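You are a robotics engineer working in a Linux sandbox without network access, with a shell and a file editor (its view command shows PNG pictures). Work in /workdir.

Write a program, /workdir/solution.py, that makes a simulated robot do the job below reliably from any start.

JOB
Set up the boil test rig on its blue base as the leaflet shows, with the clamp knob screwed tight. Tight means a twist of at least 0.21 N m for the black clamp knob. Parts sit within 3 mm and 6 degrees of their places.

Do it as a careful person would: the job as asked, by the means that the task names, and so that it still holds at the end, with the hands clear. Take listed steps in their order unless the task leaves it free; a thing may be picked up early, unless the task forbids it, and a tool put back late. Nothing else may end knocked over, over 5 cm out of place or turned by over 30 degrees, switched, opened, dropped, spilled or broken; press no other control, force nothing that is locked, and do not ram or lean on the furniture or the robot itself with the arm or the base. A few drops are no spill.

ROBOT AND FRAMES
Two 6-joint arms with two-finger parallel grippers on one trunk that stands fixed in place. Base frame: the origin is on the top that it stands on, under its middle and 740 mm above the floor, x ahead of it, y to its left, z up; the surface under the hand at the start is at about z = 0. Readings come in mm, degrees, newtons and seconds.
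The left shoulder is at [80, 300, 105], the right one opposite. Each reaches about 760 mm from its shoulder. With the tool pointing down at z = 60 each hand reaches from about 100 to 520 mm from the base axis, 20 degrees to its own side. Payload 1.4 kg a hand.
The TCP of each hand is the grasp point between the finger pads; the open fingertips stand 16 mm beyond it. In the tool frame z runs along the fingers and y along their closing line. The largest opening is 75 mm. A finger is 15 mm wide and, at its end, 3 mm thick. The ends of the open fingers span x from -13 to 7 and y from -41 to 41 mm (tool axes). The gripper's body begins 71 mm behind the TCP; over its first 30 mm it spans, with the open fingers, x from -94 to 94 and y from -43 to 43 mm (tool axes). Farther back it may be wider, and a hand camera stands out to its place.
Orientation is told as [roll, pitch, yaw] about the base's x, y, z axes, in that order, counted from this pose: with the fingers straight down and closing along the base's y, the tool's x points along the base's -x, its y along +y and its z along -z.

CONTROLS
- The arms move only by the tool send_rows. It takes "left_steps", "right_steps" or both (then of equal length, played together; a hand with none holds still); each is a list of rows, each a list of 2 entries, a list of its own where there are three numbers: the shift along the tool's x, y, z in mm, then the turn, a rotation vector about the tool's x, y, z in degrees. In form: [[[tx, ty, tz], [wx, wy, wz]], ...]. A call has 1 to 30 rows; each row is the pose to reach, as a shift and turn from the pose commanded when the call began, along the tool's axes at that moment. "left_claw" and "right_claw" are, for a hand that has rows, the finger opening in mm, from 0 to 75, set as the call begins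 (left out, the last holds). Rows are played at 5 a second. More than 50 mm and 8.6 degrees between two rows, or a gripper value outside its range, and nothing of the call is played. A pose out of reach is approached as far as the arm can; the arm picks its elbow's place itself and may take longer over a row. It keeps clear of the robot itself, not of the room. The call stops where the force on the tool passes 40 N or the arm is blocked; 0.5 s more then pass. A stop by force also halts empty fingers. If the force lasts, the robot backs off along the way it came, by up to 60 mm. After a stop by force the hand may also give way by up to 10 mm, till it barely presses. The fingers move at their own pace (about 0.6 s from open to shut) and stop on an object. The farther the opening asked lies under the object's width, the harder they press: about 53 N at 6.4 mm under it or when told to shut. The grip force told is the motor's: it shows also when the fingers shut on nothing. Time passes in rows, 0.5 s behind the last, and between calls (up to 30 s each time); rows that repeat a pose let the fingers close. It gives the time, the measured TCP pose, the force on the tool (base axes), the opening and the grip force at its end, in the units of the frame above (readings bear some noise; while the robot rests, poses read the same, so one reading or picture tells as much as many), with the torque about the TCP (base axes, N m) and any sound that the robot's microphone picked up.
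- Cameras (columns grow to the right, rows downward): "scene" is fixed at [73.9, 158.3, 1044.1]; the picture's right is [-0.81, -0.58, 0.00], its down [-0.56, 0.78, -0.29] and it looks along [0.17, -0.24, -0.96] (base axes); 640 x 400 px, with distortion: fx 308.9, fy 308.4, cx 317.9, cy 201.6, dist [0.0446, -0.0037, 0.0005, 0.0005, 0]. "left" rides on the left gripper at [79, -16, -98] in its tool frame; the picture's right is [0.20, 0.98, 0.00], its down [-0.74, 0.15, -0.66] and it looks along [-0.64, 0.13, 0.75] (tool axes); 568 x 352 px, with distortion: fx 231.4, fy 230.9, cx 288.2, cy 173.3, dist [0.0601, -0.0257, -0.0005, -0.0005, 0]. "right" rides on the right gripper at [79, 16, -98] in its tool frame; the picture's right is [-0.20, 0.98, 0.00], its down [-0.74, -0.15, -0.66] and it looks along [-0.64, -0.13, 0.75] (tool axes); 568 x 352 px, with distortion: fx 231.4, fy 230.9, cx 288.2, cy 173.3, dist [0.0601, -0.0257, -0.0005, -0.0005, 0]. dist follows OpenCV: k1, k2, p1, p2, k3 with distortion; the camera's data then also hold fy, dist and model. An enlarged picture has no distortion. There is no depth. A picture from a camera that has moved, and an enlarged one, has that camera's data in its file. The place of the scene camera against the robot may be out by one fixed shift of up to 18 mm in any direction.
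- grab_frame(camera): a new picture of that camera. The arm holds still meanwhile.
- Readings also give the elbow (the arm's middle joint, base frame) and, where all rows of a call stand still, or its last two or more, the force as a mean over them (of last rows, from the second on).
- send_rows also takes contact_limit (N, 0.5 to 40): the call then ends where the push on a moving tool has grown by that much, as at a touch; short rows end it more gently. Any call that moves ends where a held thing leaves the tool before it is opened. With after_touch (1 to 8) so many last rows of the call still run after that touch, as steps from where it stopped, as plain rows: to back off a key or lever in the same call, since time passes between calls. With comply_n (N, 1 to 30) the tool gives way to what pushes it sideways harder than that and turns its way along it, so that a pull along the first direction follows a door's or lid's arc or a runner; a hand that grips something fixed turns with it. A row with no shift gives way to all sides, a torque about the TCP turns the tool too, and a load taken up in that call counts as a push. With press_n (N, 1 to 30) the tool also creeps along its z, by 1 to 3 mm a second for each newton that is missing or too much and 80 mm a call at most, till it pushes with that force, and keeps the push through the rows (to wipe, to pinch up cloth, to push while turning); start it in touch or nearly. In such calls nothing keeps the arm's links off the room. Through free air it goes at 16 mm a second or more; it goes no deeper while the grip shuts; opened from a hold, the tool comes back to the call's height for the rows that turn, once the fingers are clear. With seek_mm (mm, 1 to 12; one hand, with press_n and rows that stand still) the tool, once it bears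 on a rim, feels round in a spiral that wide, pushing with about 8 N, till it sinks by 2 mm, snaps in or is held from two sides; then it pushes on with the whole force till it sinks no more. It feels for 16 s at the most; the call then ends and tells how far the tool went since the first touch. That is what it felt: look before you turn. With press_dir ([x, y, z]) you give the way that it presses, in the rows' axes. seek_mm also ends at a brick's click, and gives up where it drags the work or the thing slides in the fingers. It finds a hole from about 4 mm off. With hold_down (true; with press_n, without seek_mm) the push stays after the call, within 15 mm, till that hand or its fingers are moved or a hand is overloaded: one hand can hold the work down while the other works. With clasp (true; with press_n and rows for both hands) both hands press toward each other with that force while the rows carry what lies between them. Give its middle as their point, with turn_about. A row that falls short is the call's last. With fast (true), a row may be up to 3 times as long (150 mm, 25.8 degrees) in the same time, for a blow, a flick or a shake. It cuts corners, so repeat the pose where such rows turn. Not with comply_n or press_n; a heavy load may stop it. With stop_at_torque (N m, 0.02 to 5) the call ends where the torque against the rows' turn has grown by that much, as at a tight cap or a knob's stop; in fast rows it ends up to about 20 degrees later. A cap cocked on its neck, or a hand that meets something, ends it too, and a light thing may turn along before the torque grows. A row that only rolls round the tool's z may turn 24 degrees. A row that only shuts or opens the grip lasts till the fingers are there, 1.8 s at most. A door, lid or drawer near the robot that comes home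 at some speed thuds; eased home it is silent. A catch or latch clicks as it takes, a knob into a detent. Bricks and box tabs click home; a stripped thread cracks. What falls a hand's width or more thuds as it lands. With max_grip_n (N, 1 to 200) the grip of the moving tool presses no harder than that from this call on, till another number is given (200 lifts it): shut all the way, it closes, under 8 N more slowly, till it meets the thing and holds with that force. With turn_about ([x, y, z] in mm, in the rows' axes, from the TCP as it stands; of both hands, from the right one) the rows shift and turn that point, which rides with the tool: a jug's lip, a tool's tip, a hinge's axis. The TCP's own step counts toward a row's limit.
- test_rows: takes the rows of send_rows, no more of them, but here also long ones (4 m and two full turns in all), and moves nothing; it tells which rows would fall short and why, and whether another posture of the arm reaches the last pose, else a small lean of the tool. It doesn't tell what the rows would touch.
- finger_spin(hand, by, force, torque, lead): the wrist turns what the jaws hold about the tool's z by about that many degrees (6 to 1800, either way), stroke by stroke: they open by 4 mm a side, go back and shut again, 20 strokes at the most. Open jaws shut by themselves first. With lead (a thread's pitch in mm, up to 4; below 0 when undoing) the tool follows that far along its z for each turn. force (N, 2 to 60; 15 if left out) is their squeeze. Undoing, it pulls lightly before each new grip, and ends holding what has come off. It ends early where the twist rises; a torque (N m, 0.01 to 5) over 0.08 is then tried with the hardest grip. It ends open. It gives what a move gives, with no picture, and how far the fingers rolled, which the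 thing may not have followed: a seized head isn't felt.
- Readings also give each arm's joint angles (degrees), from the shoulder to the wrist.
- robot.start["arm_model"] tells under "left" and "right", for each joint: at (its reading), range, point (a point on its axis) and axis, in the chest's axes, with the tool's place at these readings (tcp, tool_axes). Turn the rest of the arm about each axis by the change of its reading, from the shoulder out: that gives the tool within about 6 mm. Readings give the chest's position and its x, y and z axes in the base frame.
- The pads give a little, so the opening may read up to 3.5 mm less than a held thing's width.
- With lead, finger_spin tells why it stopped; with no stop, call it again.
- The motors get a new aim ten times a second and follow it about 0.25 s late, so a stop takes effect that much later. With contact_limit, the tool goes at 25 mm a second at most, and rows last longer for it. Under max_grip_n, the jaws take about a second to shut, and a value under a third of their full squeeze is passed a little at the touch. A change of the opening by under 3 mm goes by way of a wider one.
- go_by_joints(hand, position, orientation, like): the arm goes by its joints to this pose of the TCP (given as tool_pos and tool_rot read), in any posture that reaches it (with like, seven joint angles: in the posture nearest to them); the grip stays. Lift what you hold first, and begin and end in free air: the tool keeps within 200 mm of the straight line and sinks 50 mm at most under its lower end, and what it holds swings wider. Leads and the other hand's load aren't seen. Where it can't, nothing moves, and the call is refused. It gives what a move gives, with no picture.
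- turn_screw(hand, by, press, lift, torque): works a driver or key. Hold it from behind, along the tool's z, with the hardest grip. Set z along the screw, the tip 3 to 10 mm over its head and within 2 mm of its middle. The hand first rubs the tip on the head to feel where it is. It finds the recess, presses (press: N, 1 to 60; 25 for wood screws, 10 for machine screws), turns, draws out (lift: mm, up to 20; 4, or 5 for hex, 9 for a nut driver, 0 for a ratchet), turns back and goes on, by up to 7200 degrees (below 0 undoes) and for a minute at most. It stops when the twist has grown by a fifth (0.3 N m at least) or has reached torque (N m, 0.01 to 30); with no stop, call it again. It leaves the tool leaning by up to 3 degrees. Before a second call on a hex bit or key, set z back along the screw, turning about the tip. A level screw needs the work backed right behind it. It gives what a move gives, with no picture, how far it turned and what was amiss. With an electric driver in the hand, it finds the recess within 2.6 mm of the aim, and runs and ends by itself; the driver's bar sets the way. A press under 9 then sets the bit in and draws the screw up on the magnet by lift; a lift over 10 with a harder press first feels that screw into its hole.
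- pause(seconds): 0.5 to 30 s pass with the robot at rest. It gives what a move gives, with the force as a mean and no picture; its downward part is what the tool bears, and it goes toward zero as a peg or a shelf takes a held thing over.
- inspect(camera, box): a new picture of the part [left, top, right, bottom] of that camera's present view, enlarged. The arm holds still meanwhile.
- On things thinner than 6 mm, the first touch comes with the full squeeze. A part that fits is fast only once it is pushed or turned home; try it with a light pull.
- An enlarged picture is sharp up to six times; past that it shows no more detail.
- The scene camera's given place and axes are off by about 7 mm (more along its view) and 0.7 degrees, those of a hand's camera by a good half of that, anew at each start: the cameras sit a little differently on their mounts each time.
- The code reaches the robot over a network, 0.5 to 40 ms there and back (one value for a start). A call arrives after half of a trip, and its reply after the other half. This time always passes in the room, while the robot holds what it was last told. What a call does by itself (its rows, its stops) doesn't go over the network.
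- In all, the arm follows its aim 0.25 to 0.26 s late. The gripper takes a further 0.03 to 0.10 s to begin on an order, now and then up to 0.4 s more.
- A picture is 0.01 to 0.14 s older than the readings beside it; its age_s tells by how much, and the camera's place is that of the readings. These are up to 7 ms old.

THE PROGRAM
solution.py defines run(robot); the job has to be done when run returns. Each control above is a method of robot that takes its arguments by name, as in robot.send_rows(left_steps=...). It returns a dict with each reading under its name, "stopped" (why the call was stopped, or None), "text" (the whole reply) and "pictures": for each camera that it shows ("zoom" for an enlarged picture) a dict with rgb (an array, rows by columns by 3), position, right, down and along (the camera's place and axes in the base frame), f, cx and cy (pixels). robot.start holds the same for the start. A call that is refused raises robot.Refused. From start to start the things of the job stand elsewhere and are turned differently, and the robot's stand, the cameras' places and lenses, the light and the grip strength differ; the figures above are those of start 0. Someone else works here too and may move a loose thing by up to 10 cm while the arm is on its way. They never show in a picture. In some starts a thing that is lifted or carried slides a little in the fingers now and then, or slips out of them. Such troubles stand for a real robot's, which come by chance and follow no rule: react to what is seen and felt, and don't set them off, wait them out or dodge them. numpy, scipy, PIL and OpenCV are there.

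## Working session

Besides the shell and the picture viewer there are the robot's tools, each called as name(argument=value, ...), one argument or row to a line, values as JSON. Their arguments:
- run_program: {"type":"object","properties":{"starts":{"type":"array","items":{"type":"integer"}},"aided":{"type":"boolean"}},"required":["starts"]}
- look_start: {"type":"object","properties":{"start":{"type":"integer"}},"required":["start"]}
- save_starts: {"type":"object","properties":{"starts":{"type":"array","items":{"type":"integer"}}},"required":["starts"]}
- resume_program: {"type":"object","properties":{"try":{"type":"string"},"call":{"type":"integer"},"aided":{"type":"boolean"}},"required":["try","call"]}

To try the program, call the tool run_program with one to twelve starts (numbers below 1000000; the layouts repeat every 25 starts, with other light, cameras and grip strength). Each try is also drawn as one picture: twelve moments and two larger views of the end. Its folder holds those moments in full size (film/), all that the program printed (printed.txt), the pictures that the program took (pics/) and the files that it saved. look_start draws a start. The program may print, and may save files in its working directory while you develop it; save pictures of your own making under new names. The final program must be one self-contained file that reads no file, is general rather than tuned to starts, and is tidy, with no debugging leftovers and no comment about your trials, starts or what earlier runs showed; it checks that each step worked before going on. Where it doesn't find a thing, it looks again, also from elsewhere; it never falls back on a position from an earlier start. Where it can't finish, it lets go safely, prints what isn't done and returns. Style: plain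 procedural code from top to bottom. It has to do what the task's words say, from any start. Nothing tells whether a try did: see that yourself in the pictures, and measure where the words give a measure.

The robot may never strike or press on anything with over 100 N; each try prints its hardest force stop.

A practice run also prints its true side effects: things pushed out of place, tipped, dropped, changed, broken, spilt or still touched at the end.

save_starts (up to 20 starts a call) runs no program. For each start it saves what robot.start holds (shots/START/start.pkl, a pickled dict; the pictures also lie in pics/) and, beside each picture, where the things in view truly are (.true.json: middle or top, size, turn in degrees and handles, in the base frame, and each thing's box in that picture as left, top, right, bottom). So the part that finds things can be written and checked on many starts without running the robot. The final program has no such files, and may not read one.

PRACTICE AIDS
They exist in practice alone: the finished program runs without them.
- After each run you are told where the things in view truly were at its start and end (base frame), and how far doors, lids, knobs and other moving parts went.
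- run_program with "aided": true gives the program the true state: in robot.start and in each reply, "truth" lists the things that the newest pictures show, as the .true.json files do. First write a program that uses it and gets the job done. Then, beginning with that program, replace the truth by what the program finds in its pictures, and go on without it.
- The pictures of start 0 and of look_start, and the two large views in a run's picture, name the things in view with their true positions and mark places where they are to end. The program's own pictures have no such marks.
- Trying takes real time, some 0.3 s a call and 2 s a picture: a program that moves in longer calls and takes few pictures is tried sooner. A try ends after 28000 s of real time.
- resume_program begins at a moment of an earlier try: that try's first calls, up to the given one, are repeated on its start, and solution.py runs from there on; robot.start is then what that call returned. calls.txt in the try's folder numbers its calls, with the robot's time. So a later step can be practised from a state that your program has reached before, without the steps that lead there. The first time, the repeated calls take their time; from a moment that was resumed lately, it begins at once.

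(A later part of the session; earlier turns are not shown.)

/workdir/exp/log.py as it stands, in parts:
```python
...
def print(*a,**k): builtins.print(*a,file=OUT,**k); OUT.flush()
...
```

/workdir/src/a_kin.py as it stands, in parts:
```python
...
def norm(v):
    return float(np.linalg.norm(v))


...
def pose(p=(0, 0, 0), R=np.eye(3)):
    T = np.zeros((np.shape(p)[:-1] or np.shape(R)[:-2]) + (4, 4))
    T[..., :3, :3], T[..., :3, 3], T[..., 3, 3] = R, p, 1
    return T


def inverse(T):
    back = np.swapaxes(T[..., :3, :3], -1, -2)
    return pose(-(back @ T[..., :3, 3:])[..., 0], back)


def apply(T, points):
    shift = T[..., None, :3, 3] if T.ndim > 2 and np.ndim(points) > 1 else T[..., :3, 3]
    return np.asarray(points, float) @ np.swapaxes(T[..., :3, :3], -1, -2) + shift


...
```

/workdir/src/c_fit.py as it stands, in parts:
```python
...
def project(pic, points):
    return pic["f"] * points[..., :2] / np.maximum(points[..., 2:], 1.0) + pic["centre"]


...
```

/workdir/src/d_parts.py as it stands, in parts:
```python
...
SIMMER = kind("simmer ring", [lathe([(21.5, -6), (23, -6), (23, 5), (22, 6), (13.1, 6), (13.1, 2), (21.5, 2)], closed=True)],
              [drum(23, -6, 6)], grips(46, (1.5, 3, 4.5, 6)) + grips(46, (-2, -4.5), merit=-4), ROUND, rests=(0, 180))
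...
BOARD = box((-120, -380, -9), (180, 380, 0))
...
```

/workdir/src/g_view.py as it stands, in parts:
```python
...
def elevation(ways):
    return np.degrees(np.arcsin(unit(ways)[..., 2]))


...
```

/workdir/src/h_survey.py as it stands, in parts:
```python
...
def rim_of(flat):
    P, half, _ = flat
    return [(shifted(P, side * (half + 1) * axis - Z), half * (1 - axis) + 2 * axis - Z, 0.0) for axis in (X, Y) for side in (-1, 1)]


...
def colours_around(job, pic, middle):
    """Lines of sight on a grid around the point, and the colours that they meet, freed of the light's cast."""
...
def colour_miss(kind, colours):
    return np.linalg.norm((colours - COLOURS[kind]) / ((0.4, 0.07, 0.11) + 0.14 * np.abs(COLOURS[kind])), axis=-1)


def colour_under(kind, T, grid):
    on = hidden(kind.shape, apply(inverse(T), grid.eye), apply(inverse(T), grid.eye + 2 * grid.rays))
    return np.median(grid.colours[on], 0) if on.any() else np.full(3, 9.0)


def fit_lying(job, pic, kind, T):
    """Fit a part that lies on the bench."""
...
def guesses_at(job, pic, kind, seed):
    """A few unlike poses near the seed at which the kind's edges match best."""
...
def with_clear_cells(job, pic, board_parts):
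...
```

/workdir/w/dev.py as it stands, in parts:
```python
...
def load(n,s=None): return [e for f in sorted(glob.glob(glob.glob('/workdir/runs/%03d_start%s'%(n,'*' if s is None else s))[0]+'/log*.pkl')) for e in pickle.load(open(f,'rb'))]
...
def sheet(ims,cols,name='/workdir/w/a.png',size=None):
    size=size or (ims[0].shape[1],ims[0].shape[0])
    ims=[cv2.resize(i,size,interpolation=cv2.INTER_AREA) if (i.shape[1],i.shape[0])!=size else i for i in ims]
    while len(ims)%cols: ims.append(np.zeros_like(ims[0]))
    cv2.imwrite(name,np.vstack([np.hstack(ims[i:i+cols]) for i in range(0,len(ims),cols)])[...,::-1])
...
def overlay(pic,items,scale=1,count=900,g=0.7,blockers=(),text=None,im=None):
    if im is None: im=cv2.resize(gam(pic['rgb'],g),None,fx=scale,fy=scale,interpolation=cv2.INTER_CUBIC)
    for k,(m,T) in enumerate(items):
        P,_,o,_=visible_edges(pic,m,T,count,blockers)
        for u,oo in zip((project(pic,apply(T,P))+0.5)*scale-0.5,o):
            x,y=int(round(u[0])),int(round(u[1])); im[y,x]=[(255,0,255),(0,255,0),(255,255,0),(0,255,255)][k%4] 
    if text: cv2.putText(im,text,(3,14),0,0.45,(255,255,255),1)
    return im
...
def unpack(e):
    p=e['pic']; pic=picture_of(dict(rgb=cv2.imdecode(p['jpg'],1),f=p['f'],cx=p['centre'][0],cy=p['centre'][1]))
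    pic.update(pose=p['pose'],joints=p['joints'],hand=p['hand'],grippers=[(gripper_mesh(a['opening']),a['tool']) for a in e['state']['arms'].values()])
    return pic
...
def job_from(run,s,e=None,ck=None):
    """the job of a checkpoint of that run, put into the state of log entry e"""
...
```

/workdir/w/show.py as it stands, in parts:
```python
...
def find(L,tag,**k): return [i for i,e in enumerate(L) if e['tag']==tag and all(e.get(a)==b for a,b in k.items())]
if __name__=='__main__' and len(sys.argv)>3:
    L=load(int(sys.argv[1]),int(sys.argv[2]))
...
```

View /workdir/w/a.png

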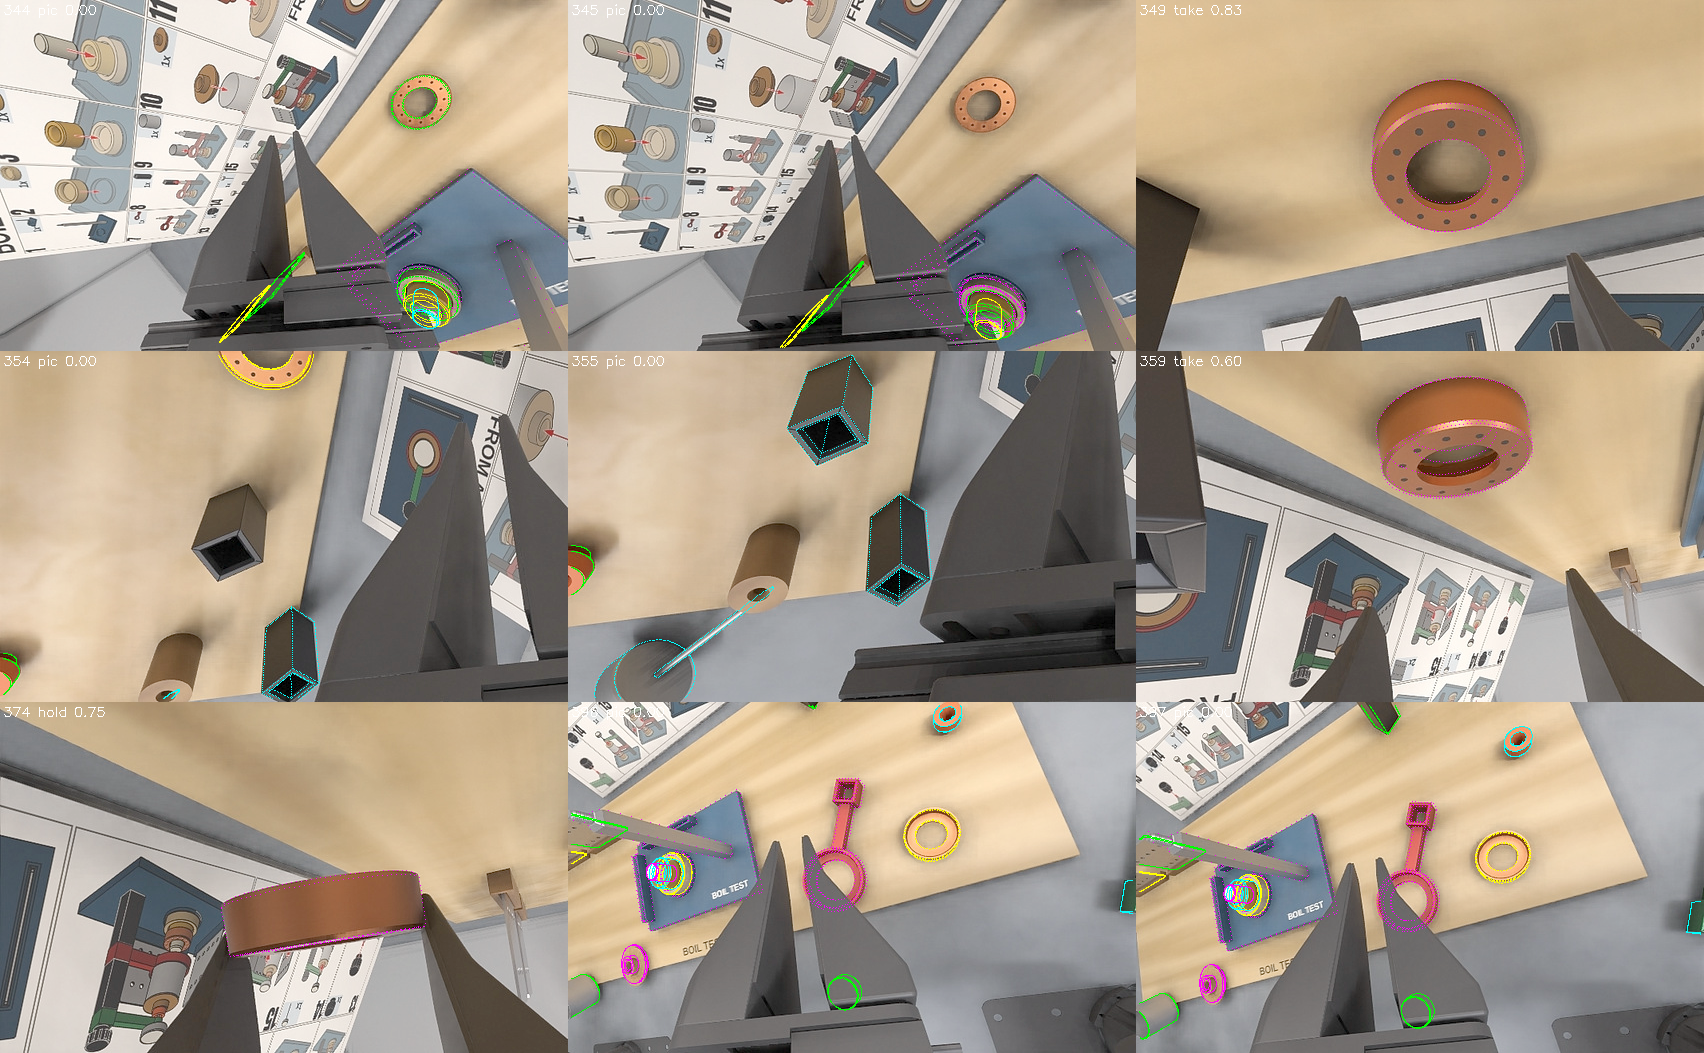

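```bash
cd /workdir/w && cat ../src/c_fit.py; sed -n 60,200p dev.py
```

```text
# ---------------------------------------------------------------- pictures and edge fitting
# A picture keeps its lens data and its tones on a log scale, so that edges count alike in light and shade.
# It may also tell which of its cells are clear of all that is known already; then only those count.

CELL = 4
LOG_TONE = np.log(np.arange(256) + 20.0).astype(np.float32)


def picture_of(shot):
    rgb = np.ascontiguousarray(shot["rgb"])
    return {"rgb": rgb, "tone": cv2.GaussianBlur(LOG_TONE[rgb], (0, 0), 0.7), "f": float(shot["f"]),
            "centre": np.array([shot["cx"], shot["cy"]], float), "size": np.array(rgb.shape[1::-1])}


def project(pic, points):
    return pic["f"] * points[..., :2] / np.maximum(points[..., 2:], 1.0) + pic["centre"]


def in_frame(pic, points, border=3):
    uv = project(pic, points)
    inside = (points[..., 2] > 15) & (uv >= border).all(-1) & (uv < pic["size"] - 1 - border).all(-1)
    if "clear" in pic:
        inside[inside] = pic["clear"][tuple(uv[inside].astype(int).T // CELL)]
    return inside


def sample(image, uv):
    return cv2.remap(image, uv.astype(np.float32), None, cv2.INTER_LINEAR, borderMode=cv2.BORDER_REPLICATE)


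def visible_edges(pic, shape, T, count, blockers=()):
    """The shape's edge points that the picture shows; T and the blockers' poses are in the camera's frame."""
    points, ways, worth, share = edge_points(shape, inverse(T)[:3, 3], count, lambda points: in_frame(pic, apply(T, points)))
    keep = np.ones(len(points), bool)
    for other, To in blockers:
        back = inverse(To)
        keep[keep] = ~hidden(other, back[:3, 3], apply(back @ T, points[keep]))
    return points[keep], ways[keep], worth[keep], share * keep.sum() / max(len(keep), 1)


def edge_normals(pic, T, points, ways):
    seen = apply(T, points)
    uv = project(pic, seen)
    along = unit(project(pic, seen + 0.1 * ways @ T[:3, :3].T) - uv)
    return uv, np.stack([-along[:, 1], along[:, 0]], 1), along


def edge_strength(pic, uv, across, along, offsets):
    """How sharply the tone changes across each edge at each offset, less what changes along it."""
    spots = uv[:, None] + offsets[None, :, None] * across[:, None]

    def tone(a, b):
        return sample(pic["tone"], spots + (a * across + b * along)[:, None])

    corners = tone(1, 1.5), tone(1, -1.5), tone(-1, 1.5), tone(-1, -1.5)
    step = np.linalg.norm(corners[0] + corners[1] - corners[2] - corners[3] + tone(1, 0) - tone(-1, 0), axis=2) / 3
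    drift = np.linalg.norm(corners[0] - corners[1] + corners[2] - corners[3], axis=2) / 3
    return np.maximum(step - drift, 0)


def edge_candidates(pic, uv, across, along, reach):
    """For each point, the offsets of the edges found across it and how much each counts (0 to 1)."""
    offsets = np.arange(-reach - 1, reach + 2.0)
    g = edge_strength(pic, uv, across, along, offsets)
    before, here, after = g[:, :-2], g[:, 1:-1], g[:, 2:]
    peak = (here > before) & (here >= after)
    exact = offsets[1:-1] + np.clip(0.5 * (after - before) / np.maximum(2 * here - before - after, 1e-6), -0.5, 0.5)
    weight = np.where(peak, here ** 2 / (here ** 2 + 0.06 ** 2), 0) * (0.5 + 0.5 * here / (here.max(1, keepdims=True) + 1e-6))
    best = np.argsort(-weight, 1)[:, :5]
    return np.take_along_axis(exact, best, 1), np.take_along_axis(weight, best, 1)


def match(found, weight, offset, spread):
    """Each point's distance to the edge that best explains it, and the trust in that."""
    likely = weight * np.exp(-0.5 * ((found - offset[:, None]) / spread) ** 2)
    total = likely.sum(1)
    return (likely * found).sum(1) / np.maximum(total, 1e-9) - offset, total / (total + 0.15)


def motion_rows(pic, T, points, across, middle):
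    """Pixels that each point moves across its edge per mm and degree of the shape's own motion."""
    seen = apply(T, points)
    flat = seen[:, :2] / seen[:, 2:]
    pull = np.column_stack([across, -(across * flat).sum(1)]) * (pic["f"] / seen[:, 2:]) @ T[:3, :3]
    return np.hstack([pull, np.radians(np.cross(points - middle, pull))])


def nudge(step, middle):
    R = turn(step[3:])
    return pose(middle + step[:3] - R @ middle, R)


def nudge_of(T, middle):
    return np.concatenate([apply(T, middle) - middle, rotvec_of(T[:3, :3])])


def fit_pose(shape, T, sights, prior, reach=(10, 5, 2.5), count=320, start=np.zeros(6)):
    """Move a shape from T, nudged by start, till its edges lie on those in the pictures.

    sights holds (picture, camera pose, blockers); prior is the information (6 x 6) that holds the shape to T, on
    its own axes. Gives the pose, the share of its edges that is in view, the share of these that was found, the
    evidence (the length found beyond chance) and the information that the pictures add.
    """
    middle = shape["middle"]
    fit = Record(pose=T @ nudge(start, middle), in_view=0.0, share=0.0, evidence=0.0, told=np.zeros((6, 6)))
    for pixels in reach:
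        data, fit.in_view = [], 0.0
        for pic, C, blockers in sights:
            back = inverse(C)
            points, ways, worth, in_view = visible_edges(pic, shape, back @ fit.pose, count, [(m, back @ To) for m, To in blockers])
            fit.in_view = max(fit.in_view, in_view)
            if len(points) > 5:
                uv, across, along = edge_normals(pic, back @ fit.pose, points, ways)
                data.append((motion_rows(pic, back @ fit.pose, points, across, middle), worth,
                             *edge_candidates(pic, uv, across, along, math.ceil(max(1.5 * pixels, 4)))))
        if not data:
            break
        J, worth, found, weight = (np.concatenate(column) for column in zip(*data))
        gone, step = nudge_of(inverse(T) @ fit.pose, middle), np.zeros(6)
        for spread in pixels * np.array([0.8, 0.8, 0.65, 0.5, 0.4, 0.4]):
            miss, trust = match(found, weight, J @ step, spread)
            w = trust * worth / (worth.max() * POINTS_PER_CLUE * max(spread, 1.0) ** 2)
            fit.told = J.T @ (J * w[:, None])
            step += np.linalg.solve(fit.told + prior, J.T @ (w * miss) - prior @ (gone + step))
        met = (weight * np.exp(-0.5 * ((found - (J @ step)[:, None]) / max(0.55 * reach[-1], 1.3)) ** 2)).max(1)
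        fit.pose, fit.share, fit.evidence = fit.pose @ nudge(step, middle), met @ worth / worth.sum(), (met - CHANCE) @ worth
    return fit


CHANCE = 0.42
POINTS_PER_CLUE = 6.0


def held_by(mm, degrees):
    return np.diag(1.0 / np.concatenate([np.broadcast_to(mm, 3), np.broadcast_to(degrees, 3)]) ** 2)


def edge_maps(pic, shrink):
    """For eight directions, how much of an edge runs that way at each pixel of the shrunk picture."""
    tone = cv2.resize(pic["tone"], None, fx=1 / shrink, fy=1 / shrink, interpolation=cv2.INTER_AREA)
    gx, gy = (cv2.Sobel(tone, cv2.CV_32F, dx, 1 - dx, scale=0.25) for dx in (1, 0))
    xx, xy, yy = (gx * gx).sum(2), (gx * gy).sum(2), (gy * gy).sum(2)
    power = np.hypot(xx - yy, 2 * xy) * (pic["shown"][::shrink, ::shrink][:len(xx), :len(xx)] if "shown" in pic else 1)
    way, strength = np.arctan2(2 * xy, xx - yy), power / (power + 0.08 ** 2)
    maps = [strength * np.maximum(np.cos(way - k * math.pi / 4), 0) ** 2 for k in range(8)]
    return np.array([cv2.GaussianBlur(here, (0, 0), 0.8) - 0.6 * cv2.blur(here, (13, 13)) for here in maps], np.float32)


def outline_of(kind, eye):
    """The kind's edge points as seen from about that direction."""
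    cell = tuple(np.round(5 * unit(eye - kind.middle)))
    if cell not in kind.outlines:
        kind.outlines[cell] = edge_points(kind.shape, kind.middle + 350 * unit(cell), 130)[:3]
    return kind.outlines[cell]


def best_shifts(pic, kind, poses, pixels, shrink):
    """Slide the edges over the picture for each pose in the camera's frame; its best score and shift in pixels."""
    r = int(pixels / shrink)
    maps = np.pad(edge_maps(pic, shrink), [(0, 0)] + [(2 * r + 1, 2 * r + 1)] * 2)
    windows = np.lib.stride_tricks.sliding_window_view(maps, (2 * r + 1, 2 * r + 1), (1, 2))
    found = []
    for T in poses:
        points, ways, worth = outline_of(kind, -T[:3, 3] @ T[:3, :3])
        uv, across, _ = edge_normals(pic, T, points, ways)
        x, y = np.clip(np.round((uv + 0.5) / shrink + r + 0.5), 0, np.array(windows.shape[2:0:-1]) - 1).astype(int).T
        directions = np.round(np.arctan2(across[:, 1], across[:, 0]) * 8 / math.pi).astype(int) % 8
        score = np.einsum("n,nyx->xy", worth.astype(np.float32), windows[directions, y, x]) - 0.15 * worth.sum()
        found.append((score.max(), shrink * (np.array(np.unravel_index(score.argmax(), score.shape), float) - r)))
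    return found
        for i,v in enumerate(views): v[0]=v[0]@nudge(x[n+6*i:n+6*i+6],m['middle'])
    sd=np.sqrt(np.diag(np.linalg.inv(H)))
    print(' '.join('%s=%.2f(%.2f)'%(k,par[k],s) for k,s in zip(free,sd)))
def swing(pic,T,mid,duv):
    v=apply(T,mid); w=v+np.r_[duv*v[2]/pic['f'],0]; ax=np.cross(unit(v),unit(w))
    return pose(R=turn(np.degrees(ax)))@T
def rough(pic,m,T,px=70,sights=None,prior=None,most=3,shrink=3,reach=(16,10,5,2.5)):
    best=None
    for sc,d in best_shifts(pic,m,T,px,shrink,most):
        r=fit_pose(m,swing(pic,T,m['middle'],d),sights or [(pic,np.eye(4),[])],held_by(15,4) if prior is None else prior,reach)
        if best is None or r[1]>best[1]: best=r
    return best
def joints_of(hand, reading):
    a = reading[hand + "_joint angles"]; m = {'left':-1,'right':1}[hand]
    return np.array([m * a[0], a[1], a[3] - 90, a[4], m * (a[5] - 90), m * a[6]])
def unpack(e):
    p=e['pic']; pic=picture_of(dict(rgb=cv2.imdecode(p['jpg'],1),f=p['f'],cx=p['centre'][0],cy=p['centre'][1]))
    pic.update(pose=p['pose'],joints=p['joints'],hand=p['hand'],grippers=[(gripper_mesh(a['opening']),a['tool']) for a in e['state']['arms'].values()])
    return pic
class Fake:
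    """kinematic stand-in"""
    def __init__(s,n):
        s.start=pickle.load(open(f'/workdir/shots/{n}/start.pkl','rb')); s.r={k:v for k,v in s.start.items() if k!='pictures'}; s.calls=0
    def send_rows(s,**k):
        for h in HANDS:
            if h+'_steps' in k:
                T0=tool_reading(h,s.r); prev=T0; assert len(k[h+'_steps'])<=30
                for t,w in k[h+'_steps']:
                    T=T0@pose(t,turn(w)); g=gap(prev,T); assert g[0]<50 and g[1]<8.6,g; prev=T
                s.r=dict(s.r); s.r[h+'_tool_pos']=T[:3,3]; s.r[h+'_tool_rot']=Rotation.from_matrix(T[:3,:3]@TOOL_DOWN).as_euler('xyz',degrees=True)
                q=solve_joints(FOOT[h],T); m=-1 if h=='left' else 1; s.r[h+'_joint angles']=[m*q[0],q[1],0,q[2]+90,q[3],m*q[4]+90,m*q[5]]
                if h+'_claw' in k: s.r[h+'_grip_width']=k[h+'_claw']
                s.r['time']+=0.2*len(k[h+'_steps'])+.55
        s.r['stopped']=None; return s.r
    def pause(s,seconds): s.r['time']+=seconds; return s.r
    def inspect(s,camera,box): return {'pictures':{'zoom':s.start['pictures'][camera]}}
def use(f): exec(open(f).read().split('\nif __name__')[0],globals())
import json
NAMES={'round heat tile':'heat tile','brass test burner':'burner','white wick roll':'wick','copper simmer ring':'simmer ring','black spacer':'spacer','red pot ring':'pot ring','small test pot':'pot','cork lid':'lid','orange probe bung':'bung','green probe arm':'probe arm','dial thermometer':'thermometer','draft screen':'draft screen','black clamp knob':'knob'}
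def truth(s):
    out={}
    for k in range(s%25,30,25):
      for f in glob.glob(f'/workdir/shots/{k}/pics/000_*.true.json'):
        for t in json.load(open(f))['things']:
            if t['name'] in NAMES and not any(o['name']==t['name'] and norm(np.subtract(o['centre'],t['centre']))<8 for o in out.values()): out[len(out)]=t
    return [dict(t,kind=NAMES[t['name']],centre=np.array(t['centre'])) for t in out.values()]
def mosaic(e):
    """one big picture from the tiles"""
    p=e['pic']; k=3; big=np.zeros((352*k,568*k,3),np.uint8); f=p['f']*k; c=(p['centre']+.5)*k-.5
    for t in e['tiles']:
        im=cv2.imdecode(t['jpg'],1); s=f/t['f']; M=np.array([[s,0,c[0]-s*t['centre'][0]],[0,s,c[1]-s*t['centre'][1]]])
        w=cv2.warpAffine(im,M,(568*k,352*k),flags=cv2.INTER_CUBIC,borderMode=cv2.BORDER_REPLICATE)
        m=cv2.dilate(cv2.warpAffine(np.ones(im.shape[:2],np.uint8),M,(568*k,352*k),flags=cv2.INTER_NEAREST),np.ones((3,3)))>0
        ref=cv2.resize(cv2.imdecode(p['jpg'],1),(568*k,352*k)); g=ref[m].mean(0)/w[m].mean(0)
        big[m]=np.clip(w[m]*g,0,255)
    return dict(rgb=big,f=f,centre=c)
def crop(big,box):
    l,t,r,b=np.array(box)*3.; s=568/(r-l)
    M=np.array([[s,0,-s*(l-.5)-.5],[0,s,-s*(t-.5)-.5]])
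    return dict(rgb=cv2.warpAffine(big['rgb'],M,(568,352),flags=cv2.INTER_CUBIC,borderMode=cv2.BORDER_REPLICATE),f=big['f']*s,cx=s*big['centre'][0]+M[0,2],cy=s*big['centre'][1]+M[1,2])
STARTS18=[0,2,5,9,10,11,12,14,16,18,21,23]
def job_at(s,e,known=True):
    """a job in the state of log entry e"""
    st=pickle.load(open(f'/workdir/shots/{s%25}/start.pkl','rb')); job=Record(reading=e['reading'],arms={},dice=np.random.default_rng(0))
    for h,a in e['state']['arms'].items():
        arm=Record(hand=h,error=a['error'],given_mount=a['given_mount'],load=None,hold=None); arm.foot=FOOT[h]; job.arms[h]=arm
    K={k.name:k for k in [BASE,LEAFLET]+PARTS}
    job.things=[Record(kind=K[n],pose=T,held=hd,seated=sd) for n,T,hd,sd in e['state']['things'] if T is not None]
    job.base,job.leaflet=job.things[:2]
    return job
PARTS=[st.kind for st in LEAFLET_STEPS]
K={k.name:k for k in [BASE,LEAFLET]+PARTS}
def emulate(job,e):
    """make look() cut its pictures from the mosaic of this log entry"""
    big=[]; wide=unpack(e); arm=job.arms[wide['hand']]; arm.lens={k:wide[k] for k in('f','centre','size')}; arm.bulge=0
    def inspect(camera,box):
        if box[2]-box[0]>560: return {'pictures':{'zoom':dict(rgb=wide['rgb'],f=wide['f'],cx=wide['centre'][0],cy=wide['centre'][1])}}
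        if not big: big.append(mosaic(e))
        return {'pictures':{'zoom':crop(big[0],box)}}
    job.robot=Record(inspect=inspect); return arm
def job_from(run,s,e=None,ck=None):
    """the job of a checkpoint of that run, put into the state of log entry e"""
    class U(pickle.Unpickler):
        def persistent_load(s,p): return None if p=='robot' else [] if p=='none' else K[p]
        def find_class(s,m,n): return Record if n=='SimpleNamespace' else super().find_class(m,n)
    job=U(open(sorted(glob.glob('/workdir/runs/%03d_start%s/ck_%s_*.pkl'%(run,s,'*' if ck is None else ck)))[0],'rb')).load()
    if e is not None:
        job.reading=e['reading']; job.things=[Record(kind=K[n],pose=T,held=hd,seated=sd) for n,T,hd,sd in e['state']['things']]
        job.base=job.things[0]; job.leaflet=job.things[1] if job.things[1].kind is LEAFLET else None
        for h,a in e['state']['arms'].items():
            arm=job.arms[h]; arm.barred=[]; arm.aim,arm.hold,arm.load=a['aim'],a['hold'],a['load'] and job.things[a['load']]
    return job

def tool_reading(hand, reading):
    R = Rotation.from_euler("xyz", reading[hand + "_tool_rot"], degrees=True).as_matrix()
    return pose(reading[hand + "_tool_pos"], R @ TOOL_DOWN)
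```

```bash
cd /workdir/w && cat > v46.py <<'E'
exec(open('show.py').read().split("\nif __name__")[0])
import inspect as _i
def replay_identify(run,s,L,i,seed,kinds,verbose=True):
    e=L[i]; job=job_from(run,s,e,0); pic=unpack(e); arm=job.arms[pic['hand']]; pic['arm']=arm
    pic=with_clear_cells(job,pic,rim_of(BOARD)); grid=colours_around(job,pic,seed); fits=[]
    for kind in kinds:
        for T in guesses_at(job,pic,kind,seed):
            fit=fit_lying(job,pic,kind,T); fit.kind=kind; fit.miss=colour_miss(kind,colour_under(kind,fit.pose,grid)); fit.start=T; fits.append(fit)
            if verbose: print(kind.name,T[:3,2].round(2),fit.pose[:3,3].round(1),fit.pose[:3,2].round(2),'ev %.0f share %.2f view %.2f miss %.1f'%(fit.evidence,fit.share,fit.in_view,fit.miss))
    print('elev',elevation(pic['pose'][:3,3]-seed),norm(pic['pose'][:3,3]-seed),pic['f'])
    return pic,fits
if __name__=='__main__':
    L=load(35,73); ims=[]
    for i,seed in ((345,(452,-38,14)),(353,(452,-38,14)),(391,(247,-208,14)),(392,(247,-208,14)),(393,(247,-208,14))):
        print(i); 
        if any(n=='simmer ring' for n,*_ in L[i]['state']['things']): print('known'); continue
        pic,fits=replay_identify(35,73,L,i,np.array(seed,float),[SIMMER])
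        for f in sorted(fits,key=lambda f:-f.evidence)[:3]:
            im=overlay(pic,[(SIMMER.shape,inverse(pic['pose'])@f.pose)],3,count=300); c=(project(pic,apply(inverse(pic['pose']),f.pose[:3,3]))*3).astype(int)
            im=np.pad(im,((200,200),(200,200),(0,0))); ims.append(im[c[1]:c[1]+400,c[0]:c[0]+400])
    sheet(ims,3)
E
python v46.py
```

```text
345
simmer ring [ 0. -0. -1.] [453.2 -39.8  16.9] [-0.    0.05 -1.  ] ev 187 share 0.82 view 1.00 miss 0.6
simmer ring [0. 0. 1.] [453.1 -39.8  15. ] [ 0. -0.  1.] ev 156 share 0.85 view 1.00 miss 0.6
elev 84.33608509175177 252.54819576984508 242.1
353
simmer ring [ 0. -0. -1.] [454.1 -39.6  17. ] [-0.01 -0.05 -1.  ] ev 203 share 0.85 view 1.00 miss 0.8
simmer ring [0. 0. 1.] [454.1 -39.6  14.7] [0.   0.02 1.  ] ev 165 share 0.86 view 1.00 miss 0.8
elev 84.00845628322575 265.2971655420265 256.6
391
simmer ring [ 0. -0. -1.] [ 247.4 -208.6   14.7] [-0.02  0.01 -1.  ] ev 164 share 0.77 view 1.00 miss 0.3
simmer ring [0. 0. 1.] [ 247.1 -208.5   14.2] [-0.03  0.01  1.  ] ev 159 share 0.82 view 1.00 miss 0.2
elev 77.85328245049324 293.03029117573004 346.5
392
known
393
known
```

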